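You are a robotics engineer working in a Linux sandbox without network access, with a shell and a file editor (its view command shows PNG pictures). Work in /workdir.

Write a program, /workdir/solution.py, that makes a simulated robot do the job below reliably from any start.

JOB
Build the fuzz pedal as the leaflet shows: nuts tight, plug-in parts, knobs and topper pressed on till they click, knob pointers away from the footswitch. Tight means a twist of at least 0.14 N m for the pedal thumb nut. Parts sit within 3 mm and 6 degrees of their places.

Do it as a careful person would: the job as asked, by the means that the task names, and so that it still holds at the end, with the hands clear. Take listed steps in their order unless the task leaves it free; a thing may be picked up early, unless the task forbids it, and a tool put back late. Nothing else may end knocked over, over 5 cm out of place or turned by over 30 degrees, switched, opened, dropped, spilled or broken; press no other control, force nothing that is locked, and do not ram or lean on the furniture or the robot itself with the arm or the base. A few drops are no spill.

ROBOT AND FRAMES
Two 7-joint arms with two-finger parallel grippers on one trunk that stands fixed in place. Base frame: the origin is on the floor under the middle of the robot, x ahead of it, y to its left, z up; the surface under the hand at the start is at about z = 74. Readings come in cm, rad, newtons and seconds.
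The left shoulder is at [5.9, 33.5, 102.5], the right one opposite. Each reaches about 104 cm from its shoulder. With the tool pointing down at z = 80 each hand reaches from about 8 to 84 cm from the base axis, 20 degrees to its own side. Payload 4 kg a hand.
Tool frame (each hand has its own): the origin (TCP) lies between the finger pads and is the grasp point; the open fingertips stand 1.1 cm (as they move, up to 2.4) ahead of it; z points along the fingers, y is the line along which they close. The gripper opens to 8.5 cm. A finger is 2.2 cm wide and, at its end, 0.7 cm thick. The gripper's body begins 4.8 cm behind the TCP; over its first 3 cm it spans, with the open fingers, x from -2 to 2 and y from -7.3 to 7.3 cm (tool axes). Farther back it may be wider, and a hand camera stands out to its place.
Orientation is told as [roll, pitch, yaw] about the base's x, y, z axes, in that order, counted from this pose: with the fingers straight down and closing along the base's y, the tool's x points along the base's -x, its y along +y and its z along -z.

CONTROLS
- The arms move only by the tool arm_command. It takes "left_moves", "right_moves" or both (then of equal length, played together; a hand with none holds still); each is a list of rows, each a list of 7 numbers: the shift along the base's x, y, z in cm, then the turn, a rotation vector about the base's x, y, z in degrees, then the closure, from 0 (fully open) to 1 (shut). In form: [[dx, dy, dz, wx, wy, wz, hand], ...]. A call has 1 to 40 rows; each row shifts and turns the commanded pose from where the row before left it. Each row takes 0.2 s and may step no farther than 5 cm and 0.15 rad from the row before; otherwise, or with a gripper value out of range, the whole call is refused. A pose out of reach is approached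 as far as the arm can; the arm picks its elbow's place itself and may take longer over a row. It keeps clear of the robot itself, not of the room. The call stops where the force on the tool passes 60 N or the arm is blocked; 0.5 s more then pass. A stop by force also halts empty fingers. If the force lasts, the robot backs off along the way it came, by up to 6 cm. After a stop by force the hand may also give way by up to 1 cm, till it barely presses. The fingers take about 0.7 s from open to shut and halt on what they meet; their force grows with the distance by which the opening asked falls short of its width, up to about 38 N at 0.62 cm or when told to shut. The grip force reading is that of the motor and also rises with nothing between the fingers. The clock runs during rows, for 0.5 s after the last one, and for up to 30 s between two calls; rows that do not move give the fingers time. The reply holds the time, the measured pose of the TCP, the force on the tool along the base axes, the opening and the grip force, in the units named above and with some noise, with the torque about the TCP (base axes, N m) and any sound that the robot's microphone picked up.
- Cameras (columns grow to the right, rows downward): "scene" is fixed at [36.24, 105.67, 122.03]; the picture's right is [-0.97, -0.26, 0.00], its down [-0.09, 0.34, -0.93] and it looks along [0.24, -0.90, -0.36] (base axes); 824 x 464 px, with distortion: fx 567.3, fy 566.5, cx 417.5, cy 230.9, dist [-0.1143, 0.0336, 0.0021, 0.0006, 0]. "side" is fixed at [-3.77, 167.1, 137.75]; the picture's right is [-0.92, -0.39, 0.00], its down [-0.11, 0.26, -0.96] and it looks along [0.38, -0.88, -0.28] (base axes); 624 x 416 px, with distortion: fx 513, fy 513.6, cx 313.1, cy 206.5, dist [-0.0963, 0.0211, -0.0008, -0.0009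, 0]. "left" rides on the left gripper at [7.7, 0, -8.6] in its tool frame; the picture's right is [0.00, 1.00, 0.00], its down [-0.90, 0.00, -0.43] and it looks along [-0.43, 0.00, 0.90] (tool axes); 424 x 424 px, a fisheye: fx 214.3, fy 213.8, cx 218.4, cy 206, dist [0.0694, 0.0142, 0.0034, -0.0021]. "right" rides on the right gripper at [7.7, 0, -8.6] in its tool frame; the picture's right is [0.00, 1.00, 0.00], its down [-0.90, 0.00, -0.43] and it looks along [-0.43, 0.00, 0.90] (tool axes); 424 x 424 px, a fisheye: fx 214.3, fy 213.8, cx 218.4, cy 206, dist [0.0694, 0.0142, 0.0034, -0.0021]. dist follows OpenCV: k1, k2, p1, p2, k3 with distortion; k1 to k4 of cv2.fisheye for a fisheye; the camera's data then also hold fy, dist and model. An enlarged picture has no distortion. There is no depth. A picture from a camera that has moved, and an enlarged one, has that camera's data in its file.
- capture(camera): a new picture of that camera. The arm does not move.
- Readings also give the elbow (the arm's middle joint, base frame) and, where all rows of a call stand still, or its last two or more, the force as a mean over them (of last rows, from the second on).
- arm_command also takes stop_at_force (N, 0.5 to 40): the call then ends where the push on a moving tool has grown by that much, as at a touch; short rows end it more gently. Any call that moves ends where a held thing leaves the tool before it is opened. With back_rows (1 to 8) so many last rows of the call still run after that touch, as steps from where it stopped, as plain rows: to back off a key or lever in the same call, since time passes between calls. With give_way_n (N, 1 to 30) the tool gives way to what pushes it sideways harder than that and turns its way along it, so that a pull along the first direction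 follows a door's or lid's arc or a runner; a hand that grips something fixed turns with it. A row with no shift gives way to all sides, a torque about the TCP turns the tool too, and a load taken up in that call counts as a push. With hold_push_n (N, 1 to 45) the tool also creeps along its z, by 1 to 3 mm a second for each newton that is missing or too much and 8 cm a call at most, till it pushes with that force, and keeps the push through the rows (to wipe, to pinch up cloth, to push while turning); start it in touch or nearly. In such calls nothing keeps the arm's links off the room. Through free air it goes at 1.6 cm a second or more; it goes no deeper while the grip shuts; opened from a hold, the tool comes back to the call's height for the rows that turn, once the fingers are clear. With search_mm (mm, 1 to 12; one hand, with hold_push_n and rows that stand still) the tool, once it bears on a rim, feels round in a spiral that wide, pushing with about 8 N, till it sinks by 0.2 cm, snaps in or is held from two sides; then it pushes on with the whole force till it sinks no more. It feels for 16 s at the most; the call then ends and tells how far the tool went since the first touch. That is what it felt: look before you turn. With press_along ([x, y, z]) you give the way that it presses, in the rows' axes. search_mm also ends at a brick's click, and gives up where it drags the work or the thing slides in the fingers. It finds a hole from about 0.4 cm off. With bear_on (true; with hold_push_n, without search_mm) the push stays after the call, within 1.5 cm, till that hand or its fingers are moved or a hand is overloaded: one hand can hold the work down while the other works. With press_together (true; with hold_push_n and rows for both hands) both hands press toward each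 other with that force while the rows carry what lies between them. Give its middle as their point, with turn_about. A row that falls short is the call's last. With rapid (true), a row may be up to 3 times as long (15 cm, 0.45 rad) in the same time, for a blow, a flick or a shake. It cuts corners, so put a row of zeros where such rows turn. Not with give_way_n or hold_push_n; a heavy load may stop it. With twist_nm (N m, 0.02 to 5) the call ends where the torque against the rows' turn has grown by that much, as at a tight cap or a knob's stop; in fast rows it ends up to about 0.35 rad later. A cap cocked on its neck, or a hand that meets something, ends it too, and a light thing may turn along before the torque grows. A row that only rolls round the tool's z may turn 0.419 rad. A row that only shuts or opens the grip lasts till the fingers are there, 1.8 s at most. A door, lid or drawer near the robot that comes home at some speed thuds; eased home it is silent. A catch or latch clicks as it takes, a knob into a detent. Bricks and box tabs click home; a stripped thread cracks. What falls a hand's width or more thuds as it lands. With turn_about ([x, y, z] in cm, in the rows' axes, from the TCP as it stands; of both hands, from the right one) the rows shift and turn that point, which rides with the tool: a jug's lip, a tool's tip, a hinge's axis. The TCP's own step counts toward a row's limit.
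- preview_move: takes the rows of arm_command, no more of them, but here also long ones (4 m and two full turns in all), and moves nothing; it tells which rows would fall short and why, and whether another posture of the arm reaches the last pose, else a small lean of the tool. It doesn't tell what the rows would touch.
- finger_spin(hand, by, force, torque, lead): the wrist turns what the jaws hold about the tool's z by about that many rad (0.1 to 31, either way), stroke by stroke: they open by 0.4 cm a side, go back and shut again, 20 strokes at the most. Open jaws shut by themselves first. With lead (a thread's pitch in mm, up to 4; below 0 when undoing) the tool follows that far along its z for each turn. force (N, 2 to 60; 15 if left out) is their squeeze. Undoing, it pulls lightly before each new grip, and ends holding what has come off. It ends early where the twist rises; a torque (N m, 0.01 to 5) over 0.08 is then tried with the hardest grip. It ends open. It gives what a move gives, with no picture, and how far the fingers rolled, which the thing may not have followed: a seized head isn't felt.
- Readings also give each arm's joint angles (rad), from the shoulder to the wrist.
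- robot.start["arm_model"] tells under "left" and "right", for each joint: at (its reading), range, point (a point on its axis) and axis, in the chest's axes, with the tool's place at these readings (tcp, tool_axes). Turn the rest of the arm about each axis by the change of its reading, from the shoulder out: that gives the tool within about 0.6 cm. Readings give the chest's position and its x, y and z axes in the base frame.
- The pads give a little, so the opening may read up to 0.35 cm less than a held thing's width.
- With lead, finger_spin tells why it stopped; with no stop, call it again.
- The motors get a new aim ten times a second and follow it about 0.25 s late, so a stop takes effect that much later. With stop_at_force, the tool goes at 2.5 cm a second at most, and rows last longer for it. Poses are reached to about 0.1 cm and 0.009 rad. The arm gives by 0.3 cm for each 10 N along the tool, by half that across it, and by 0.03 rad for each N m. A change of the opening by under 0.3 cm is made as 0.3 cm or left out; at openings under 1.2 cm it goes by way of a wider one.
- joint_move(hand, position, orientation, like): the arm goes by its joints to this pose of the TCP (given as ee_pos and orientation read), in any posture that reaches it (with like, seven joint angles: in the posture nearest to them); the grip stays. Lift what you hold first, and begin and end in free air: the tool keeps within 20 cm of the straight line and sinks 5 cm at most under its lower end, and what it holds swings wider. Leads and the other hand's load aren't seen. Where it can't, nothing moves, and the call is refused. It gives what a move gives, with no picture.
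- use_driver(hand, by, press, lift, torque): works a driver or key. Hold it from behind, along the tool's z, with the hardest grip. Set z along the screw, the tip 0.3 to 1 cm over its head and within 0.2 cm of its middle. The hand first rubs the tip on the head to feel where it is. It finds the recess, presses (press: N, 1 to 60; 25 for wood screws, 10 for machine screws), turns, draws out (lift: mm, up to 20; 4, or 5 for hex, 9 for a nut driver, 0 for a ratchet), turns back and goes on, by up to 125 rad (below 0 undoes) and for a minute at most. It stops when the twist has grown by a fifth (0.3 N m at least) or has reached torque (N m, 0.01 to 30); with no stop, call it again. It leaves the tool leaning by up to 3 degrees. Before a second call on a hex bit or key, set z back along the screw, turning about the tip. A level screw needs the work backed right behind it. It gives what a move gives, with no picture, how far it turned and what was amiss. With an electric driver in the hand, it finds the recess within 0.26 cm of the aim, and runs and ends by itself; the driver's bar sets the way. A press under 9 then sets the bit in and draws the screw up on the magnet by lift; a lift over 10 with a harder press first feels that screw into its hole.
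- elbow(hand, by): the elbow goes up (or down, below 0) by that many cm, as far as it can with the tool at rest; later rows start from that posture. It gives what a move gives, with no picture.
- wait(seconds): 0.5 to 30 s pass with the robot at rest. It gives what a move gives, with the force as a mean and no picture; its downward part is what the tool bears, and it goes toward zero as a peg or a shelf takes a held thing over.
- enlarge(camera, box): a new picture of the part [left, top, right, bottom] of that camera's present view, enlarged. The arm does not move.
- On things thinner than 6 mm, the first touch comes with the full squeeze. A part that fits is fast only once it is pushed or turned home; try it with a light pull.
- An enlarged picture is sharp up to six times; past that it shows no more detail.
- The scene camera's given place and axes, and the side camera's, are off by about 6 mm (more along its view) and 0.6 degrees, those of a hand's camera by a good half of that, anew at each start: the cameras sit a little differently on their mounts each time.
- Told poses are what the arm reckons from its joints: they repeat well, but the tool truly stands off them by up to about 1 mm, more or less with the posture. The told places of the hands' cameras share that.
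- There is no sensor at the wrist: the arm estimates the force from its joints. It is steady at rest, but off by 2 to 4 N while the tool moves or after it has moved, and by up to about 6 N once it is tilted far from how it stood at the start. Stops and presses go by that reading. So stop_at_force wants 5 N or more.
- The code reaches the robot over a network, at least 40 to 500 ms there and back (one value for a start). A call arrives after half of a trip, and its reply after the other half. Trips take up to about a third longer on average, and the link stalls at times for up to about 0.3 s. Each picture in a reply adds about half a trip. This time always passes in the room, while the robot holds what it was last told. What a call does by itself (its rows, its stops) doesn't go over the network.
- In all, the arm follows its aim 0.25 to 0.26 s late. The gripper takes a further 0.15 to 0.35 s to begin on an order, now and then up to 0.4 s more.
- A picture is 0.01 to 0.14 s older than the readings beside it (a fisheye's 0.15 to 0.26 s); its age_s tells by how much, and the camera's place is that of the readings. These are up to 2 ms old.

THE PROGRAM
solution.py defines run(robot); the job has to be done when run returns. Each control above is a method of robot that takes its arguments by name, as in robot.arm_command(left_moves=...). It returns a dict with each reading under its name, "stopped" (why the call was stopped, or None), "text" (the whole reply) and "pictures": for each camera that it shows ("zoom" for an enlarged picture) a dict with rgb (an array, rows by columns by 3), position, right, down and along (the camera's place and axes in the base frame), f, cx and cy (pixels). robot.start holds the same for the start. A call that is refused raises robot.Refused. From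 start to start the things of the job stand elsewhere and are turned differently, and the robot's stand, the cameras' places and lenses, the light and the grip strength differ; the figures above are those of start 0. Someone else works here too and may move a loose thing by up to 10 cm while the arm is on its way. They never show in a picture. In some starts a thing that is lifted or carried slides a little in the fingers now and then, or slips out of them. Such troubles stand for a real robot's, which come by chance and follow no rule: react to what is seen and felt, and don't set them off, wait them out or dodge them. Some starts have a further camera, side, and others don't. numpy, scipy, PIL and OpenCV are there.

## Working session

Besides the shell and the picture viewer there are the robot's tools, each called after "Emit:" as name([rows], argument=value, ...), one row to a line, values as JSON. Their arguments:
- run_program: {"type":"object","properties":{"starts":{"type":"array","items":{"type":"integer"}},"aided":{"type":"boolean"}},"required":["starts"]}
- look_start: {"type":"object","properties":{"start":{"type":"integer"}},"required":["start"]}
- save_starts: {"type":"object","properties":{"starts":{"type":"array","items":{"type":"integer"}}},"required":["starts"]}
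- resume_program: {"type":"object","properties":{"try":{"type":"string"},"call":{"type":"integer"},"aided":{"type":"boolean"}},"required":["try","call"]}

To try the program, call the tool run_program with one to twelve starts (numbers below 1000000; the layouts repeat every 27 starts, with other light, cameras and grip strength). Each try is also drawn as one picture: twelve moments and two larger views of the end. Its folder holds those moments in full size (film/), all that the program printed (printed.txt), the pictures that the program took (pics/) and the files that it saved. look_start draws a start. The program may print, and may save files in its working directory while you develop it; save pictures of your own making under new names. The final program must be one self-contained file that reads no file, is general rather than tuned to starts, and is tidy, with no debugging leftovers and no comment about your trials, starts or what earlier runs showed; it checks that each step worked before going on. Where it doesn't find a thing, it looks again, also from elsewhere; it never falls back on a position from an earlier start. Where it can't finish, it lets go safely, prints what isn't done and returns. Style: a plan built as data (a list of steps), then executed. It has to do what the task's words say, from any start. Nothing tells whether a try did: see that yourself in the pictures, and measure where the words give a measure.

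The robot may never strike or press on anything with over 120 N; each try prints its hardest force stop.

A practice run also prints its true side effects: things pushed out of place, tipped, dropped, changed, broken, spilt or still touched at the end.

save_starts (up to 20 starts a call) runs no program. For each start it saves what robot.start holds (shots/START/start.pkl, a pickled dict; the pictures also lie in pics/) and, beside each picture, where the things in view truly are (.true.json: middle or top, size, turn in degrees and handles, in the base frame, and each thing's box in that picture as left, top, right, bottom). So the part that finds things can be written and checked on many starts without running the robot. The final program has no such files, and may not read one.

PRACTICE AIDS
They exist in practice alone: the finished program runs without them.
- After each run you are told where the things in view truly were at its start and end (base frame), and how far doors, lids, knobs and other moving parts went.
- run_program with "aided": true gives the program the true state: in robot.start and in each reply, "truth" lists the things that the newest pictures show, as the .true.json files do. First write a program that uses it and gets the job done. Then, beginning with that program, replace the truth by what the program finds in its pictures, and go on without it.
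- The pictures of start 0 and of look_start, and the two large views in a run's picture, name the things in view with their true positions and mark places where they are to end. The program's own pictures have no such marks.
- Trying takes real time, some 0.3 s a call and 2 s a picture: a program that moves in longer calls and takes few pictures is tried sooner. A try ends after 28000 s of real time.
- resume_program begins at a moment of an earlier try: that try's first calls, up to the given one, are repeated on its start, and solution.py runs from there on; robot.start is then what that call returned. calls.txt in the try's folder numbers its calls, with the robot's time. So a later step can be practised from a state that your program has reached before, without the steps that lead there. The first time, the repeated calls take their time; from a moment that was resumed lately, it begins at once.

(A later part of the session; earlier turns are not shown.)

```bash
cd /workdir && cat src/p40_bench.py src/p60_handler.py
```

```text
# ---------------------------------------------------------------------------- what is where

TABLE_GUESS = 74.0
NEAR_TILES = [(59, 42), (80, 42), (80, 21), (59, 21), (59, 0), (80, 0), (59, -42), (80, -42), (80, -21), (59, -21)]
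WIDER_SEARCH = [([], 0.5), ([(98, -35)], 0.5), ([], 0.2), ([(80, -60), (59, -60), (98, 35), (80, 60), (59, 60)], 0.2), ([], 0.1)]
LIKELY, SURE = 0.48, 0.57


@dataclass(eq=False)
class Thing:
    """A part or fixture. aligned is false while a knob's pointer or the module's pins have not been seen."""
    kind: Kind
    pose: np.ndarray
    aligned: bool = True
    sure: bool = True

    @property
    def place(self):
        return self.pose[:3, 3]


class Bench:
    """Keeps track of the parts, the pedal and whatever else is in the way, and looks for them."""

    def __init__(self, rig):
        self.rig = rig
        self.mat = Thing(MAT, pose([0, 0, TABLE_GUESS + MAT_THICKNESS]))
        self.pedal, self.built, self.astray = None, [(BASE, np.eye(4))], True
        self.loose, self.fixtures, self.tiles, self.examined = [], [], [], []
        self.clutter = np.zeros(EXTENT, np.float32)

    @property
    def in_pedal(self):
        return [] if self.pedal is None else [Thing(kind, self.pedal @ seat) for kind, seat in self.built]

    @property
    def things(self):
        return self.loose + self.fixtures + self.in_pedal

    @property
    def table(self):
        return self.mat.place[2] - MAT_THICKNESS

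    def floor(self, place):
        """About how high a small part lies at a place: on the topmost plate there, else on the mat or the table."""
        levels = [self.table + 0.8]
        for thing in self.things:
            if thing.kind in SLABS and (abs(at(inv(thing.pose), place)[:2]) < PLATES[thing.kind][0]).all():
                levels.append(thing.place[2] + SLABS[thing.kind])
        return max(levels)

    def heights(self, things):
        """A map of how high the given things, the mat and the clutter stand on the bench."""
        chart = np.full(EXTENT, self.table, np.float32)
        solids = [at(thing.pose, corners) for thing in things + [self.mat]
                  for corners in thing.kind.shape.corners + PRONGS.get(thing.kind, [])]
        for corners in sorted(solids, key=lambda points: points[:, 2].max()):
            paint(chart, corners, float(corners[:, 2].max()))
        return np.maximum(chart, self.clutter + np.float32(self.table))

    # Pictures.

    def nearer_hand(self, place):
        return min(self.rig.hands, key=lambda hand: np.linalg.norm(hand.shoulder - place))

    def picture(self, hand, points, margin, ignore=()):
        """An enlarged picture of some places that knows which things stand before them."""
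        view, points = hand.look(points, margin), np.atleast_2d(points)
        probes = points if len(points) > 1 else points + lattice(margin, 0, margin / 3)
        if hand.load:
            view.screens.append((hand.load.kind.shape, view.tool @ hand.load.held))
        for thing in self.things:
            back = inv(thing.pose)
            if thing not in ignore and thing.kind not in ignore and thing.kind is not RESTS:
                if thing.kind.shape.hides(at(back, probes), at(back, view.eye), 0).any():
                    view.screens.append((thing.kind.shape, thing.pose))
        return view

    def pictures(self, hand, points, margin, eyes, ignore=()):
        """Pictures from several sides; the eyes are counted outward, leftward and upward from the places."""
        middle = np.atleast_2d(points).mean(0)
        outward = rot(yaw_of(middle - hand.shoulder) * Z)
        views = []
        for eye in eyes:
            hand.travel(hand.viewpoint(middle, middle + outward @ eye))
            views.append(self.picture(hand, points, margin, ignore))
        return views

    # The whole bench.

    def photograph(self, middles):
        for middle in middles:
            place = np.array([*middle, self.mat.place[2] + 0.2])
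            hand = self.rig.hands[0 if middle[1] >= 0 else 1]
            hand.travel(hand.viewpoint(place, place + [-2, 0, 32]))
            self.tiles.append(Tile(hand.look(place + lattice(12.5, 0, 12.5)), middle, place[2]))

    def survey(self):
        """Looks over the bench and finds the mat, the pedal and the big parts."""
        self.tiles, self.examined = [], []
        self.photograph(NEAR_TILES)
        self.read_survey()

    def read_survey(self):
        masks, views = colour_masks(mosaic(self.tiles)[0]), [tile.view for tile in self.tiles]
        first = self.pedal is None
        if first:
            self.mat.pose = find_mat(self.tiles, masks, self.mat.place[2]).pose
        about_mat = paint(np.zeros(EXTENT, np.uint8), at(self.mat.pose, lattice(1, 0, 1) * [19, 50, 0]), 1) > 0
        in_pedal = [kind for kind, _ in self.built if kind in PLATES]
        self.loose = [thing for thing in self.loose if thing.kind not in PLATES]
        for kind, (half, height) in PLATES.items():
            if kind in in_pedal[:-1] or kind is HOLDER and not first:
                continue
            height = PLATES[BASE][1] if kind in in_pedal else height
            _, T = best_patch(masks[kind.colours[0]] & about_mat, half, np.arange(-90, 90, 5) * DEG, kind is FRAME)
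            found = find_plate(views, kind, shifted(T, (self.mat.place[2] + height) * Z), either_way=True)
            if found.score < 0.4:
                continue
            if kind in in_pedal:
                self.pedal = level(found.pose) if first else nearest_alike(kind, level(found.pose), self.pedal)
                self.astray = False
            else:
                (self.fixtures if kind is HOLDER else self.loose).append(Thing(kind, found.pose))
            if first and kind in (BOARD, FACE):
                self.fixtures.append(Thing(RESTS, level(shifted(found.pose, (self.mat.place[2] - found.pose[2, 3]) * Z))))
        if self.astray:
            raise Trouble("the pedal is not to be seen")

    def strangers(self):
        """The map of what is neither mat nor table nor a known thing."""
        rgb, source = mosaic(self.tiles)
        masks = colour_masks(rgb)
        strange = (source >= 0) & ~(masks["wood"] | masks["gold"])
        for number, tile in enumerate(self.tiles):
            strange[tile.window] &= ~(tile.cover(self.things, 0.6) & (source[tile.window] == number))
        strange = paint(strange.astype(np.uint8), at(self.mat.pose, lattice(1, 0, 1) * [16.5, 38.5, 0]), 0)
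        strange[:cells(self.mat.place - (MAT_HALF[0] + 2) * X)[0]] = 0
        return strange

    def map_clutter(self):
        """Takes whatever is strange to rise steeply from its rim."""
        strange = cv2.morphologyEx(self.strangers(), cv2.MORPH_OPEN, disc(0.15))
        strange = ndimage.binary_fill_holes(cv2.morphologyEx(strange, cv2.MORPH_CLOSE, disc(0.5))).astype(np.uint8)
        depth = cv2.distanceTransform(strange, cv2.DIST_L2, 3) * CELL
        self.clutter = np.where(strange, 0.8 + 2.5 * depth, 0).astype(np.float32)

    def spots(self, on_plates):
        """Places that may hold a small part, the likeliest first."""
        known = [fittings(thing) if on_plates and thing.kind in SLABS else thing for thing in self.things if thing.kind is not RESTS or not on_plates]
        pieces, _ = ndimage.label(cv2.dilate(self.strangers(), disc(0.4)))
        long = [0] + [max(s.stop - s.start for s in box) * CELL > 7 for box in ndimage.find_objects(pieces)]
        sprawling = cv2.dilate(ndimage.binary_fill_holes(np.array(long, bool)[pieces]).astype(np.uint8), disc(0.6))
        ranked = []
        for tile in self.tiles:
            for strength, place in tile.spots(known):
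                beyond = np.linalg.norm(place - tile.middle) - min(np.linalg.norm(place - t.middle) for t in self.tiles)
                on_mat = at(inv(self.mat.pose), place)[:2]
                corner, off_table = np.linalg.norm(abs(on_mat) - MAT_HALF) < 1.3, on_mat[0] < -MAT_HALF[0] - 4.5
                doubt = (4 if sprawling[cells(place)] or off_table else 1.7 if corner else 1) * (1 + beyond / 15)
                ranked.append((strength / doubt, place, tile.view.eye))
        return sorted(ranked, key=lambda entry: -entry[0])

    # Small parts.

    def examine(self, place, kinds=SMALL_KINDS, hand=None):
        """Looks closely at a place from three sides and notes the small part that lies there, if any."""
        place = np.array([*place[:2], self.floor(place) + 0.5])
        eyes = [(-3, 7, 21), (-3, -7, 21), (6, 0, 21)]
        views = self.pictures(hand or self.nearer_hand(place), place, 2.8, eyes, ignore=SMALL_KINDS)
        fits = recognise(views, place, kinds)
        if not fits or fits[0][1].score < LIKELY:
            return None
        kind, result = fits[0]
        thing = Thing(kind, self.at_rest(views, kind, result.pose), sure=result.score > SURE)
        if kind is MODULE:
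            thing.aligned = hint_share(views, kind, thing.pose) > 0.55
        if kind in KNOBS:
            turn = pointer_of(views, thing.pose)
            thing.aligned = turn is not None and thing.pose[2, 2] > 0.95
            thing.pose = thing.pose @ pose(axes=rot((turn or 0) * Z))
        self.loose = [t for t in self.loose if t.kind in PLATES or gap(t.pose, thing.pose) > 0.9] + [thing]
        return thing

    def at_rest(self, views, kind, T):
        """Sets a fitted part square on the mat or the table if it is nearly so."""
        upward = T[2, :3]
        axis = int(abs(upward).argmax())
        ideal = np.sign(upward[axis]) * np.eye(3)[axis]
        if kind.round and abs(upward[2]) < 0.7:
            ideal = unit(unit(flat(upward)) - TAPER.get(kind, 0) * Z)
        if angle(upward, ideal) > (8 if kind.round else 5) * DEG:
            return T
        square = T @ pose(axes=rot(turn_between(ideal, upward)))
        lowest = at(square, kind.shape.skin)[:, 2].min()
        supports = [z for z in (self.table, self.table + MAT_THICKNESS, self.floor(T[:3, 3])) if abs(z - lowest) < 0.3]
        square = shifted(square, (supports[0] - lowest if supports else 0) * Z)
        return fit(views, kind.shape, square, 0.1, (0.3, 0.3, 0.001, 0.0001, 0.0001, 0.1)).pose

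    def lacking(self, wanted, kinds=SMALL_KINDS, surely=False):
        found = [thing.kind for thing in self.loose if thing.sure or not surely]
        return [kind for kind in kinds if wanted.count(kind) > found.count(kind)]

    def search(self, wanted, least, on_plates):
        """Examines the spots of at least the given strength till no wanted small part is lacking."""
        misses = 0
        for strength, place, eye in self.spots(on_plates):
            if strength < least or misses == 8 or not self.lacking(wanted, surely=True):
                break
            explained = any(t.kind.shape.hides(at(inv(t.pose), [place]), at(inv(t.pose), eye), 0.4)[0] for t in self.loose)
            if not explained and all(np.linalg.norm(place - other) > 1.5 for other in self.examined):
                try:
                    found = self.examine(place)
                except OutOfReach:
                    found = None
                if not found or np.linalg.norm(flat(found.place - place)) > 0.5:
                    self.examined.append(place)
                misses += not (found and found.sure)
        return not self.lacking(wanted, surely=True)

    def take_stock(self, wanted):
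        """Finds all the parts that are still wanted, looking farther out if need be."""
        begun = self.pedal is not None
        self.survey()
        for middles, least in WIDER_SEARCH:
            self.photograph(middles)
            if self.search(wanted, least, on_plates=begun):
                break
        self.map_clutter()


def fittings(thing):
    """What stands on a plate, and the plate's rim and holes."""
    (x, y), top = PLATES[thing.kind][0], SLABS[thing.kind]
    solids = [solid for solid in thing.kind.shape.solid if solid.skin(99)[:, 2].max() > top + 0.01]
    solids += [Cone(mark.radius, top - 0.1, top, mark.middle[:2]) for mark in thing.kind.shape.drawn if isinstance(mark, Ring)]
    solids += [Box((a * x, a * (x - 0.1)), (b * y, b * (y - 0.1)), (top - 0.1, top)) for a in (-1, 1) for b in (-1, 1)]
    return Thing(Kind("fittings", Shape(bulk=solids), ()), thing.pose)


def nearest_alike(kind, T, reference):
    """Of the poses in which a part looks the same as in T, the one turned least from the reference."""
    alike = [T] + [T @ pose(axes=rot(np.pi * axis)) for axis in kind.same]
    if kind.round and kind not in KNOBS:
        alike = [pose(A[:3, 3], rot(turn_between(reference[:3, 2], A[:3, 2])) @ reference[:3, :3]) for A in alike]
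    return max(alike, key=lambda A: np.trace(A[:3, :3].T @ reference[:3, :3]))


# ---------------------------------------------------------------------------- handling parts

TOUCH = 6.0
DOWNWARD = [0, 0, -1]


@dataclass
class Load:
    """A part between the fingers: held is its pose in the tool's frame, origin where it was taken from."""
    kind: Kind
    grip: Grip
    held: np.ndarray
    origin: np.ndarray


def way_in(tool):
    """The direction from which the fingers come to a pose: upward, but square to the jaws."""
    jaw = tool[:3, 1]
    return unit(Z - jaw[2] * jaw)


def centred(held, grip):
    """A part's pose in the tool once the pads have squared it up between them."""
    jaw = held[:3, :3] @ grip.jaw
    held = turned(held, turn_between(jaw, np.sign(jaw[1]) * Y), at(held, grip.middle))
    return shifted(held, -at(held, grip.middle)[1] * Y)


def pinches(hand, grip):
    return (0.5 if grip.rough else grip.width - min(0.45, 0.6 * grip.width)) < hand.opening < grip.width + 0.25


class Handler:
    """Picks parts up and sets them down."""

    def __init__(self, rig):
        self.rig, self.bench = rig, Bench(rig)
        self.last_seen = None

    def descend(self, hand, T, force=TOUCH):
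        """Goes gently to a pose below and tells how far short of it the tool ends."""
        hand.slide(T, 0.5, stop_at_force=force)
        return float(hand.pose[2, 3] - T[2, 3])

    def steady(self, hand, T, within=0.05, tries=3):
        """Comes down to a pose nearby, and does so again, allowing for the miss, till it is met well."""
        aim = T
        for _ in range(tries):
            hand.follow(straight(hand.aim, shifted(aim, 0.8 * Z), 1.5) + [shifted(aim, z * Z) for z in (0.8, 0.4, 0)], rest=2)
            miss = T[:3, 3] - hand.pose[:3, 3]
            if np.linalg.norm(flat(miss)) < within and abs(miss[2]) < 0.2:
                break
            aim = shifted(pose(hand.aim[:3, 3], T[:3, :3]), 0.8 * miss)

    def confirm(self, hand, thing):
        """Checks from above that a part still lies where it was, and touches up its pose."""
        shape, big = thing.kind.shape, thing.kind in PLATES
        view = self.bench.picture(hand, at(thing.pose, shape.skin) if big else thing.place, 1.0 + shape.radius * (not big), [thing])
        slack = (1, 1, 0.5, 0.05, 0.05, 0.1) if big else (0.3, 0.3, 0.01, 0.005, 0.005, 0.1)
        result = refit([view], shape, thing.pose, (0.25, 0.5, 0.8) if big else (0.15, 0.35), slack)
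        if result.points > 15:
            if result.score < 0.38 or colour_share([view], thing.kind, result.pose) < 0.15 * (not big):
                raise Trouble(f"the {thing.kind.name} is no longer where it was")
            thing.pose = nearest_alike(thing.kind, result.pose, thing.pose)

    def hover(self, T, move):
        """Brings the opened hand over a part in the pose T."""
        tool = T @ inv(move.held)
        move.hand.set_opening(move.opening, now=False)
        move.hand.travel(shifted(tool, HOVER * way_in(tool)))

    def take_hold(self, thing, move):
        hand, tool = move.hand, thing.pose @ inv(move.held)
        self.steady(hand, shifted(tool, 2.2 * way_in(tool)), 0.09, 2)
        if self.descend(hand, shifted(hand.aim, -2.2 * way_in(tool))) > 0.3:
            raise Trouble(f"the fingers met something on their way to the {thing.kind.name}")
        hand.set_opening(0)
        if not pinches(hand, move.grip):
            raise Trouble(f"the fingers did not get the {thing.kind.name}")

    def pick_up(self, thing, move):
        hand = move.hand
        self.hover(thing.pose, move)
        self.bench.loose.remove(thing)
        self.last_seen = thing.place
        self.confirm(hand, thing)
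        self.take_hold(thing, move)
        hand.load = Load(thing.kind, move.grip, centred(inv(hand.pose) @ thing.pose, move.grip), thing.pose)
        stopped = hand.slide(shifted(hand.aim, 2.5 * Z), 0.9)
        if stopped or not pinches(hand, move.grip):
            raise Trouble(f"the {thing.kind.name} did not come up: {stopped}")

    def look_at_load(self, hand):
        """Finds out from a picture how the part really sits between the fingers."""
        load = hand.load
        shape = load.kind.shape
        view = hand.look(at(hand.pose @ load.held, shape.skin), 0.7)
        view.camera, view.screens = hand.mount, [(gripper_shape(hand.opening), np.eye(4))]
        slack = (1, 1, 1, 0.1, 0.1, 0.1) if hand.burdened else (0.2, 0.05, 0.2, 0.02, 0.1, 0.02)
        result = refit([view], shape, load.held, (0.25, 0.5, 0.8) if hand.burdened else (0.12, 0.25), slack)
        if not hand.burdened:
            unturned = refit([view], shape, load.held, (0.12, 0.25), (0.05, 0.02, 0.05, 0.002, 0.002, 0.002))
            result = unturned if unturned.score > result.score - 0.07 else result
        if result.score < 0.55:
            turns = np.arange(-30, 31, 3) * DEG / (3 if hand.burdened else 1)
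            poses = [turned(load.held, a * Y, at(load.held, load.grip.middle)) for a in turns]
            start = scan([view], shape, poses, lattice(0.8, 0, 0.06)[:, [0, 2, 1]], 0.08)[0][1]
            result = max(result, refit([view], shape, start, (0.1, 0.3), slack), key=lambda each: each.score)
        if result.score < 0.35:
            raise Trouble(f"the {load.kind.name} is not to be seen between the fingers")
        load.held = nearest_alike(load.kind, result.pose, load.held)
        turn = pointer_of([view], load.held) if load.kind in KNOBS else None
        if turn is not None:
            load.held = load.held @ pose(axes=rot(turn * Z))

    def let_go(self, hand):
        """Opens the fingers a little and lifts them clear."""
        hand.set_opening(min(max(hand.opening + 0.75, 1.25), FULL_OPENING))
        hand.load = None
        hand.slide(shifted(hand.aim, 2.5 * way_in(hand.aim)), 0.9)

    def set_down(self, hand, T):
        """Lays the held part down in the pose T and looks how it has come to rest."""
        kind = hand.load.kind
        hand.travel(shifted(T @ inv(hand.load.held), HOVER * Z))
        with suppress(Trouble):
            self.look_at_load(hand)
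        tool = nearest_alike(kind, T, hand.pose @ hand.load.held) @ inv(hand.load.held)
        hand.slide(shifted(tool, 1.5 * Z))
        self.descend(hand, shifted(tool, -0.2 * Z))
        self.let_go(hand)
        self.last_seen = T[:3, 3]
        thing = Thing(kind, T) if kind in PLATES else self.bench.examine(T[:3, 3], [kind], hand)
        if thing is None:
            raise Trouble(f"the {kind.name} did not stay where it was set down")
        if kind in PLATES:
            self.bench.loose.append(thing)
        return thing

    def free_hands(self):
        """After a trouble: puts back what is still held, and lifts the hands."""
        for hand in self.rig.hands:
            with suppress(Trouble):
                if hand.load and pinches(hand, hand.load.grip):
                    self.set_down(hand, shifted(hand.load.origin, 0.15 * Z))
            if hand.load:
                self.last_seen = (hand.pose @ hand.load.held)[:3, 3]
            if hand.load or hand.closure > 0.9:
                self.let_go(hand)

    def restock(self, wanted):
        """Looks for the parts that are wanted but not known, first where the last one was seen."""
        bench = self.bench
        if bench.lacking(wanted) and self.last_seen is not None:
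            with suppress(OutOfReach):
                bench.examine(self.last_seen, bench.lacking(wanted))
        if bench.astray or bench.lacking(wanted, [*SMALL_KINDS, *PLATES]):
            bench.take_stock(wanted)
```

```bash
cd /workdir && cat src/p50_grasps.py rec.py full.py
```

```text
# ---------------------------------------------------------------------------- how to hold a part

AZIMUTHS = np.arange(24) * 15 * DEG
TILTS = np.arange(-55, 56, 5) * DEG
STEEPEST = 58 * DEG
CLEARANCE = 0.08
HOVER = 4.0

# Where the middle of a grip may lie on the pad: across it, and inward from its tip.
ON_PAD = np.array(list(itertools.product(np.arange(-6, 7) * 0.15, np.arange(-4, 8) * 0.15)))

# For round parts: the width, and the stretch of the axis along which the pads touch.
BARRELS = {SPACER: (1.4, -0.6, 0.6), NUT: (2.07, -0.3, 0.6), TRANSISTOR: (0.95, -0.5, 0.57), TOPPER: (2.45, -0.6, 0.6),
           **{knob: (2.12, -0.9, 0.88) for knob in KNOBS}}


@dataclass(eq=False)
class Grip:
    """A way to pinch a part, in its own axes: the patch is where the pads may touch, around the middle."""
    middle: np.ndarray
    jaw: np.ndarray
    width: float
    patch: np.ndarray
    size: float
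    cost: float = 0.0
    rough: bool = False


def flat_grip(middle, jaw, width, first, second, cost=0.0):
    """A grip on two flat faces that reach as far as the vectors first and second."""
    steps = np.linspace(-0.9, 0.9, 9)
    patch = np.array([a * first + b * second for a in steps for b in steps])
    size = 2.4 * np.sqrt(np.linalg.norm(first) * np.linalg.norm(second))
    return Grip(np.array(middle, float), jaw, width, patch, size, cost)


def grips(kind, T):
    """The ways to pinch a part that lies in the pose T."""
    if kind.round:
        width, low, high = BARRELS[kind]
        line, upward = np.linspace(low - high, high - low, 21)[:, None] / 2 * Z, T[2, :3]
        if abs(upward[2]) > 0.995:
            jaws = [unit(flat(heading(azimuth) @ T[:3, :3])) for azimuth in AZIMUTHS[:12]]
        else:
            jaws = [rot(roll * DEG * Z) @ unit(np.cross(Z, upward)) for roll in (0, -15, 15, -30, 30)]
        found = [Grip((low + high) / 2 * Z, jaw, width, line, high - low) for jaw in jaws]
        ends = kind.hull[:, 2]
        return found + [flat_grip((ends.max() + ends.min()) / 2 * Z, Z, np.ptp(ends), 0.3 * width * X, 0.3 * width * Y, 1.0)]
    if kind is MODULE:
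        return [flat_grip(0 * Z, Y, 2.2, 0.6 * X, 0.65 * Z), flat_grip(0 * Z, X, 1.2, 1.1 * Y, 0.65 * Z),
                flat_grip(-0.25 * Z, Z, 1.8, 0.8 * Y, 0.2 * X, 1.0)]
    if kind is BATTERY:
        return [flat_grip(0 * Z, Y, 4.8, 1.3 * X, 0.85 * Z), flat_grip(0 * Z, X, 2.6, 1.3 * Y, 0.85 * Z),
                flat_grip(0 * Z, Z, 1.7, 1.3 * Y, 1.3 * X)]
    if kind is BOARD:
        return [flat_grip((*FOOTSWITCH, BOARD_TOP + 0.9), Y, 1.8, 0.9 * X, 0.9 * Z)]
    if kind is FRAME:
        return [flat_grip((x, y, 3.2), Y, 0.25, 1.0 * X, 0.8 * Z, abs(x) / 8) for x in (-4, -3, 0, 3, 4) for y in (-6.375, 6.375)]
    return [flat_grip((0.5, 0, FACE_TOP + 2.05), rot(roll * DEG * Y) @ X, 0.7, 0.9 * Y, rot(roll * DEG * Y) @ (0.8 * Z), abs(roll) / 40)
            for roll in (0, -10, 10, -20, 20, -30, 30)]


def rough_grips(kind, T):
    """Level pinches from all sides, for a part that is hemmed in; it turns as the fingers shut."""
    found, points = [], kind.hull
    for azimuth in AZIMUTHS[:12]:
        jaw, across = heading(azimuth) @ T[:3, :3], heading(azimuth + np.pi / 2) @ T[:3, :3]
        middle = jaw * ((points @ jaw).max() + (points @ jaw).min()) / 2
        found.append(flat_grip(middle, jaw, np.ptp(points @ jaw), 0.4 * across, 0.4 * T[2, :3], 3.0))
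        found[-1].rough = True
    return found


def pad_places(width):
    return np.stack([ON_PAD[:, 0], 0 * ON_PAD[:, 0], tip_of(width) - ON_PAD[:, 1]], 1)


def looseness(grip, held_axes):
    """For each place on the pad, a cost for how little of the grip's patch the pad covers."""
    patch = grip.patch @ held_axes.T
    inside = np.minimum(PAD_HALF - 0.05 - abs(patch[:, 0] + ON_PAD[:, :1]), ON_PAD[:, 1:] - patch[:, 2])
    shares = np.array([(inside > 0).mean(1), np.clip(inside / 0.3, 0, 1).mean(1)])
    touched, covered = grip.size * (shares if np.ptp(grip.patch[:, :2]) == 0 else np.sqrt(shares))
    cost = 8 * np.maximum(0, 1 - covered / min(grip.size, 2.4)) ** 2 + 0.5 * ON_PAD[:, 0] ** 2 + grip.cost
    return np.where(touched > 0.42, cost, np.inf)


@cache
def gripper_points(width, opening, shut_too):
    """Points on the fingers as they shut from opening to width, and points on the rest of the gripper."""
    boxes, reach = gripper_boxes(opening), tip_of(width) - tip_of(opening)
    tips = [boxes[k].skin(0.3) + reach * Z for k in (7, 8, 12, 13)] + [gripper_boxes(width)[k].skin(0.3) for k in (7, 12) if shut_too]
    rest = [box.skin(1.1 if box.ends[0, 2] > -14 else 2.5) for k, box in enumerate(boxes) if k not in (7, 8, 12, 13)]
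    return np.concatenate(tips), np.concatenate(rest)


@dataclass
class Move:
    """A part's way from one pose to another in one grasp; held is its pose in the tool's frame."""
    cost: float
    hand: Hand
    grip: Grip
    held: np.ndarray
    opening: float
    target: np.ndarray


class Planner:
    """Chooses the hand, the grasp and, if one grasp will not do, a place to set the part down in between."""

    def __init__(self, bench, thing, obstacles=None):
        self.bench, self.thing, self.kind = bench, thing, thing.kind
        if obstacles is None:
            obstacles = [t for t in bench.things if t is not thing] + (self.bulk_of(thing) if self.kind in PLATES else [])
        self.chart = bench.heights(obstacles)
        self.charts = [cv2.dilate(self.chart, disc(margin)).ravel() for margin in (0.1, 0.3, 0.8)]
        self.sites = {}

    @staticmethod
    def bulk_of(thing):
        """A big part as an obstacle to the fingers that take it; they may reach under the face plate's handle."""
        solids = [s for s in thing.kind.shape.solid if thing.kind is not FACE or not isinstance(s, Box) or s.ends[0, 2] < FACE_TOP]
        return [Thing(Kind("bulk", Shape(bulk=solids), ()), thing.pose)]

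    def room(self, points, axes, origins, chart):
        """For each origin of the tool, how far the lowest of the points stays over a chart."""
        points = points @ axes.T
        points = points[points[:, 2] < self.bench.table + 14 - origins[:, 2].min()]
        if not len(points):
            return np.full(len(origins), 9.0)
        index = (np.round(points[:, :2] / CELL).astype(np.int32) @ [EXTENT[1], 1])[:, None] + np.ravel_multi_index(cells(origins), EXTENT)
        return (points[:, 2:].astype(np.float32) - chart.take(index, mode="clip")).min(0) + origins[:, 2]

    def site(self, middle, axes, width, opening):
        """For each hand and place on the pad, the cost of having the tool there with the given axes."""
        key = (np.round(middle, 1).tobytes(), np.round(axes * 50).astype(int).tobytes(), width, opening)
        if key not in self.sites:
            self.sites[key] = None
            tool = pose(middle - axes @ [0, 0, tip_of(width)], axes)
            strains = np.array([max(hand.strain(shifted(tool, z * Z)) for z in (0, HOVER)) for hand in self.bench.rig.hands])
            if strains.min() < np.inf:
                origins = middle - pad_places(width) @ axes.T
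                tips, rest = gripper_points(width, opening, self.kind not in PLATES)
                tight, wide = (self.room(tips, axes, origins, chart) for chart in self.charts[:2])
                body = np.repeat(self.room(rest, axes, origins[1::3], self.charts[2]), 3)
                cost = 1.5 * (wide < CLEARANCE) + 4 * np.maximum(0, 0.2 - tight) + np.maximum(0, 1.2 - body)
                cost = np.where((tight > CLEARANCE) & (body > 0.3), cost + (angle(axes[:, 2], -Z) / STEEPEST) ** 2, np.inf)
                if cost.min() < np.inf:
                    self.sites[key] = 1.5 * strains[:, None] + cost
        return self.sites[key]

    def picks(self, T, ways=None):
        """The grasps of the part in the pose T: grip, the part's axes in the tool, opening, costs."""
        found = []
        for grip in ways or grips(self.kind, T):
            for sign, tilt in itertools.product((1, -1), TILTS):
                jaw = sign * T[:3, :3] @ grip.jaw
                ahead = unit(jaw[2] * jaw - Z)
                axes = np.stack([np.cross(jaw, ahead), jaw, ahead], 1) @ rot(-tilt * Y)
                if abs(jaw[2]) > 0.55 or -axes[2, 2] < np.cos(STEEPEST):
                    continue
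                for spare, worry in ((1.0, 0.0), (0.6, 1.0)):
                    opening = max(grip.width + spare, 1.25)
                    costs = self.site(at(T, grip.middle), axes, grip.width, opening)
                    if costs is not None:
                        costs = costs + looseness(grip, axes.T @ T[:3, :3]) + worry + 3 * abs(jaw[2]) * (self.kind is not FACE)
                        if costs.min() < np.inf:
                            found.append((grip, axes.T @ T[:3, :3], opening, costs))
        return sorted(found, key=lambda pick: pick[3].min())

    def transfer(self, picks, targets, leaning=None):
        """The cheapest move that takes one of the picks to one of the target poses, or None.

        leaning gives the cost of the tool's axes at the target.
        """
        best, turns = None, np.array([T[:3, :3] for T in targets])
        for grip, held_axes, opening, pick_costs in picks:
            if best and pick_costs.min() >= best.cost:
                break
            tools = turns @ held_axes.T
            for k in np.flatnonzero((-tools[:, 2, 2] > np.cos(STEEPEST)) & (abs(tools[:, 2, 1]) < 0.55)):
                extra = leaning(tools[k]) if leaning else 0.0
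                if extra + pick_costs.min() >= (best.cost if best else np.inf):
                    continue
                costs = self.site(at(targets[k], grip.middle), tools[k], grip.width, max(grip.width + 0.6, 1.25))
                if costs is not None:
                    costs = costs + pick_costs + extra
                    hand, place = np.unravel_index(costs.argmin(), costs.shape)
                    if costs.min() < (best.cost if best else np.inf):
                        held = pose(pad_places(grip.width)[place] - held_axes @ grip.middle, held_axes)
                        best = Move(float(costs.min()), self.bench.rig.hands[hand], grip, held, opening, targets[k])
        return best

    def free_spots(self, keep_out=None):
        """For each hand, the handiest place on the mat with room around it."""
        blocked = abs(self.chart - self.bench.mat.place[2]) > 0.1
        room = cv2.distanceTransform((~blocked).astype(np.uint8), cv2.DIST_L2, 3) * CELL
        if keep_out is not None:
            room[keep_out] = 0
        places = np.argwhere(room[::5, ::5] > self.kind.shape.radius + 1.2) * 5
        points = np.column_stack([places * CELL + CORNER, np.full(len(places), self.bench.mat.place[2])])
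        spots = []
        for hand in self.bench.rig.hands if len(places) else []:
            distance = np.linalg.norm(flat(hand.shoulder) - points * [1, 1, 0], axis=1)
            worth = np.minimum(room[tuple(places.T)], 5.5) - 0.2 * abs(distance - 54) - 0.01 * np.linalg.norm(points - self.thing.place, axis=1)
            spots.append(points[worth.argmax()])
        return spots

    def resting(self, spot, upward):
        """The poses, one for each azimuth, of the part on a spot with the given direction of its own upward."""
        axes = rot(turn_between(upward, Z))
        height = 0.15 - (self.kind.shape.skin @ axes.T)[:, 2].min()
        return [pose(spot + height * Z, rot(azimuth * Z) @ axes) for azimuth in AZIMUTHS]

    def sides(self, picks):
        """The directions in the part that may point up when it is set down."""
        if not self.kind.round:
            return [X, -X] if self.kind is MODULE else [Z, -Z]
        across = [unit(np.cross(grip.jaw, Z)) * s for grip, *_ in picks[:1] for s in (1, -1) if abs(grip.jaw[2]) < 0.5]
        across += [unit(flat(self.thing.pose[2, :3]))] * bool(abs(self.thing.pose[2, 2]) < 0.95)
        lying = [unit(side - TAPER.get(self.kind, 0) * Z) for side in across]
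        return lying if self.kind is TRANSISTOR else [Z] + [-Z] * bool(self.kind.same) + lying

    def route(self, seats, leaning, keep_out=None):
        """The next move toward one of the seats, and whether it ends there."""
        picks = self.picks(self.thing.pose)
        direct = self.transfer(picks, seats, leaning) if self.thing.aligned and seats else None
        if direct and direct.cost < 7 or self.kind in PLATES:
            return direct, True
        best, best_cost, spots = direct, direct.cost if direct else np.inf, self.free_spots(keep_out)
        for spot in spots:
            for upward in self.sides(picks):
                for T in self.resting(spot, upward):
                    move = self.transfer(picks, [T])
                    if move and 3 + 0.6 * move.cost < best_cost:
                        cost = 2 + 0.6 * move.cost + self.onward(T, spot, seats, leaning)
                        if cost < best_cost:
                            best, best_cost = move, cost
        if best is None:
            picks = self.picks(self.thing.pose, rough_grips(self.kind, self.thing.pose))
            places = [T for spot in spots for T in self.resting(spot, self.thing.pose[2, :3])]
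            return self.transfer(picks, places) if places else None, False
        return best, best is direct

    def onward(self, T, spot, seats, leaning):
        """Roughly what it costs to get the part from a pose between moves to its seat."""
        T = shifted(T, -0.15 * Z)
        upright = self.kind.round and abs(T[2, 2]) > 0.99
        if not seats or upright and (self.kind not in KNOBS or not self.thing.aligned):
            return 1.0 if upright else 3.0
        picks = self.picks(T, None if upright else grips(self.kind, T)[:1 if self.kind.round else 2])
        move = self.transfer(picks, seats, leaning) if self.kind not in KNOBS or upright else None
        if move or upright:
            return move.cost if move else np.inf
        move = self.transfer(picks, self.resting(spot, Z)) if self.kind not in PRONGS else None
        return 4 + 0.6 * move.cost if move else np.inf


def seat_poses(kind, T):
    """The poses in which a part counts as being in the pose T."""
    alike = [T] + [T @ pose(axes=rot(np.pi * axis)) for axis in kind.same]
    if kind.round and kind not in KNOBS:
        alike = [pose(A[:3, 3], rot(azimuth * Z) @ np.diag([1, 1, 1] if A[2, 2] > 0 else [1, -1, -1])) for A in alike for azimuth in AZIMUTHS]
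    return alike


def in_good_view(axes):
    """The cost of the tool's axes at a seat: the camera should look down on it."""
    return 2 * max(0.0, 0.25 - axes[2, 0]) + 10 * max(0.0, -0.2 - axes[2, 0])


def straight_down(axes):
    return 0.0 if -axes[2, 2] > 0.9995 else np.inf
import pickle as _pickle, time as _time, sys as _s
np.set_printoptions(precision=3,suppress=True,linewidth=200)
class Enough(BaseException):pass
DEV=open('dev.txt','w')
def dbg(*a):
    print(*a,file=DEV);DEV.flush()
def near(r,h):
    p=np.array(r[h+'_ee_pos']);T=[t for t in r.get('truth') or [] if max(t['size'])<6 and np.linalg.norm(t['centre']-p)<3.6]
    if not T or r[h+'_gripper_force']<5:return ''
    t=min(T,key=lambda t:np.linalg.norm(t['centre']-p));return f"T{t['centre']}^{t['tilt']}".replace(' ','')
class Rec:
    """dev only: logs every call, and every view"""
    def __init__(s,robot,n0=0,cap=3000):
        s._r=robot;s.start=robot.start;s.cap=cap
        if 'arm_model' not in s.start or 'left' not in s.start.get('pictures',{}):
            base=_pickle.load(open(globals().get('BASE_PKL','/workdir/shots/0/start.pkl'),'rb'));s.start={**base,**robot.start,'pictures':base['pictures']}
        s.Refused=robot.Refused;s.n=n0;s.f=open('log.pkl','wb');s.last=robot.start;s.truth={};s.t0=_time.time()
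        s._put('start',{},robot.start)
    def _put(s,name,k,r):
        q={a:b for a,b in r.items() if a!='pictures'}
        _pickle.dump((s.n,name,k,q),s.f);s.f.flush()
        s.last=r
    def __getattr__(s,name):
        def f(**k):
            if _time.time()-s.t0>s.cap:raise Enough()
            r=getattr(s._r,name)(**k);s.n+=1;s._put(name,k,r)
            if name!='enlarge':
                h=k.get('hand') or ('left' if 'left_moves' in k else 'right')
                fr=_s._getframe(1);names=[]
                while fr and len(names)<3:
                    if fr.f_code.co_name not in('call','follow','slide','go_over','wrapped'):names.append(fr.f_code.co_name)
                    fr=fr.f_back
                snd=' '.join(l for l in r['text'].split('\n') if not l.startswith(('t:','left_','right_','chest','left joints','right joints','head pan','stops so far')))
                dbg(f"  {s.n} t{r['t']:.0f} {'<'.join(names[:2])} {h[0]}",np.array(r[h+'_ee_pos']),'F',np.array(r[h+'_force']),'w',r[h+'_opening'],near(r,h),snd.replace("the force on the tool changed by as much as was asked; the commanded pose now lies on the row's line, as far along as the tool got",'FORCE')[:300])
            return r
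        return f
_views=open('views.pkl','wb')
_look=Hand.look
def _rlook(self,*a,**k):
    v=_look(self,*a,**k);r=self.rig.robot
    v.n=r.n;fr=_s._getframe(1)
    while fr.f_code.co_name in('picture','pictures'):fr=fr.f_back
    _pickle.dump(dict(n=r.n,hand=self.name,tag=globals().get('TAG') or fr.f_code.co_name,camera=v.camera,tool=v.tool,opening=v.opening,f=v.f,cx=v.centre[0],cy=v.centre[1],truth=r.last.get('truth'),jpg=cv2.imencode('.png',v.rgb)[1]),_views);_views.flush()
    return v
Hand.look=_rlook
KIND={k.name:k for k in SMALL_KINDS+list(PLATES)+[RESTS]}
_fits=open('fits.pkl','wb');_fit=refit
def refit(views,shape,T,*a,**k):
    r=_fit(views,shape,T,*a,**k);who=_s._getframe(1).f_code.co_name
    if who in WATCH:
        name=[n for n,kk in KIND.items() if kk.shape is shape]+['S:'+kk.name for kk,sh in SIGHTS.items() if sh is shape]+['T:'+kk.name for kk,sh in TIPS.items() if sh is shape]+['?']
        _pickle.dump(dict(n=[v.n for v in views],who=who,shape=name[0],T0=T,T=r.pose,score=r.score,tool=who=='look_at_load'),_fits);_fits.flush()
        dbg(f'  {views[-1].n} fit {who} {name[0]} {r.score:.2f} n{r.points} d',r.pose[:3,3]-T[:3,3],'r',(rotvec(r.pose[:3,:3]@T[:3,:3].T)/DEG).round(1),'at',r.pose[:3,3])
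    return r
WATCH={'confirm','look_at_load','sight_pedal','look_at_seat','sight_seat'}
_rec=recognise
def recognise(views,place,kinds):
    t=_time.process_time();f=_rec(views,place,kinds)
    dbg(f'  {views[0].n} rec {place[:2].round(1)} '+' '.join('%s %.2f t%d;'%(k.name,r.score,angle(r.pose[:3,2],Z)/DEG) for k,r in f[:2])+' %.1fs'%(_time.process_time()-t))
    return f
def tilt_of(R):return round(np.arcsin(R[2,0])/DEG)
def az_of(R):return round(yaw_of(np.cross(R[:,1],Z)*-1)/DEG)
def desc(m,T):
    a=(T@inv(m.held))[:3,:3];b=(m.target@inv(m.held))[:3,:3];g=at(m.held,m.grip.middle)
    return f'{m.hand.name[0]} c{m.cost:.1f} {az_of(a)}/{tilt_of(a)}>{az_of(b)}/{tilt_of(b)} ({g[0]:.2f},{tip_of(m.grip.width)-g[2]:.2f}) w{m.grip.width:.2f}'
_pick=Handler.pick_up
def _rpick(self,thing,move):
    dbg('PICK',thing.kind.name,thing.place,'t%.0f'%(angle(thing.pose[:3,2],Z)/DEG),desc(move,thing.pose),'->',move.target[:3,3],'t%.0f'%(angle(move.target[:3,2],Z)/DEG))
    return _pick(self,thing,move)
Handler.pick_up=_rpick
def save_state(b,i):
    B=b.bench
    _pickle.dump(dict(n=b.rig.robot.n,i=i,mounts=[h.mount for h in b.rig.hands],aims=[h.aim for h in b.rig.hands],closures=[h.closure for h in b.rig.hands],mat=B.mat.pose,pedal=B.pedal,built=[(k.name,T) for k,T in B.built],
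        loose=[(t.kind.name,t.pose,t.aligned) for t in B.loose],fixtures=[(t.kind.name,t.pose) for t in B.fixtures],clutter=B.clutter.astype(np.float16),
        extra={k:v for k,v in vars(b).items() if k not in('rig','bench')}),open(f'state{i}.pkl','wb'))
    dbg(f'STATE {i} call {b.rig.robot.n} real {_time.time()-b.rig.robot.t0:.0f} cpu {_time.process_time():.0f}')
def load_state(b,f):
    S=_pickle.load(open(f,'rb'));B=b.bench
    for k,h in enumerate(b.rig.hands):
        h.mount=S['mounts'][k]
        if 'aims' in S:h.aim=S['aims'][k];h.closure=S['closures'][k]
    B.mat.pose=S['mat'];B.pedal=S['pedal'];B.clutter=S['clutter'].astype(np.float32)
    B.loose=[Thing(KIND[n],T,a) for n,T,a in S['loose']];B.fixtures=[Thing(KIND[n],T) for n,T in S['fixtures']]
    if 'built' in S:B.built=[(KIND[n],T) for n,T in S['built']]
    vars(b).update(S.get('extra',{}))
    return S
def tru(rig,*names):
    for t in rig.readings.get('truth') or []:
        if any(n in t['name'] for n in names) and t['centre'][2]>76.3:dbg('   T',t['name'],t['centre'],t['yaw'],t['tilt'])

_print=print
def print(*a,**k):
    _print(*a,**k)
    if 'file' not in k:_print('!!',*a,file=DEV,flush=True)
def dev_run(robot,first=0,last=99,state=None,n0=0,cap=5000):
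    _pickle.dump(robot.start,open('start.pkl','wb'))
    b=Builder(Rig(Rec(robot,n0,cap)))
    if state:load_state(b,state);b.bench.astray=False
    try:
        for i,step in list(enumerate(PLAN))[first:last]:
            if i in globals().get('SKIP',()):continue
            dbg('== step',i,step)
            ok=b.perform(step,[l.kind for l in PLAN[i:]])
            if step.kind:tru(b.rig,'base',step.kind.name.split()[-1])
            save_state(b,i+1)
            if not ok:
                print('FAILED',i,step)
                if step.kind in PLATES or step.kind is SPACER or step.kind is None:break
        else:print('built')
        b.withdraw()
    except Enough:print('TIME CAP')
    return b
_tk=Bench.take_stock
def _rtk(self,w):
    _tk(self,w);dbg('STOCK call',self.rig.robot.n,'lacking',[k.name for k in self.lacking(w,[*SMALL_KINDS,*PLATES])])
    save_state(type('B',(),dict(bench=self,rig=self.rig))(),'S%d'%self.rig.robot.n)
Bench.take_stock=_rtk
ATTEMPTS=4
SKIP=range(12,17)
def run(robot):dev_run(robot,cap=2700)
```

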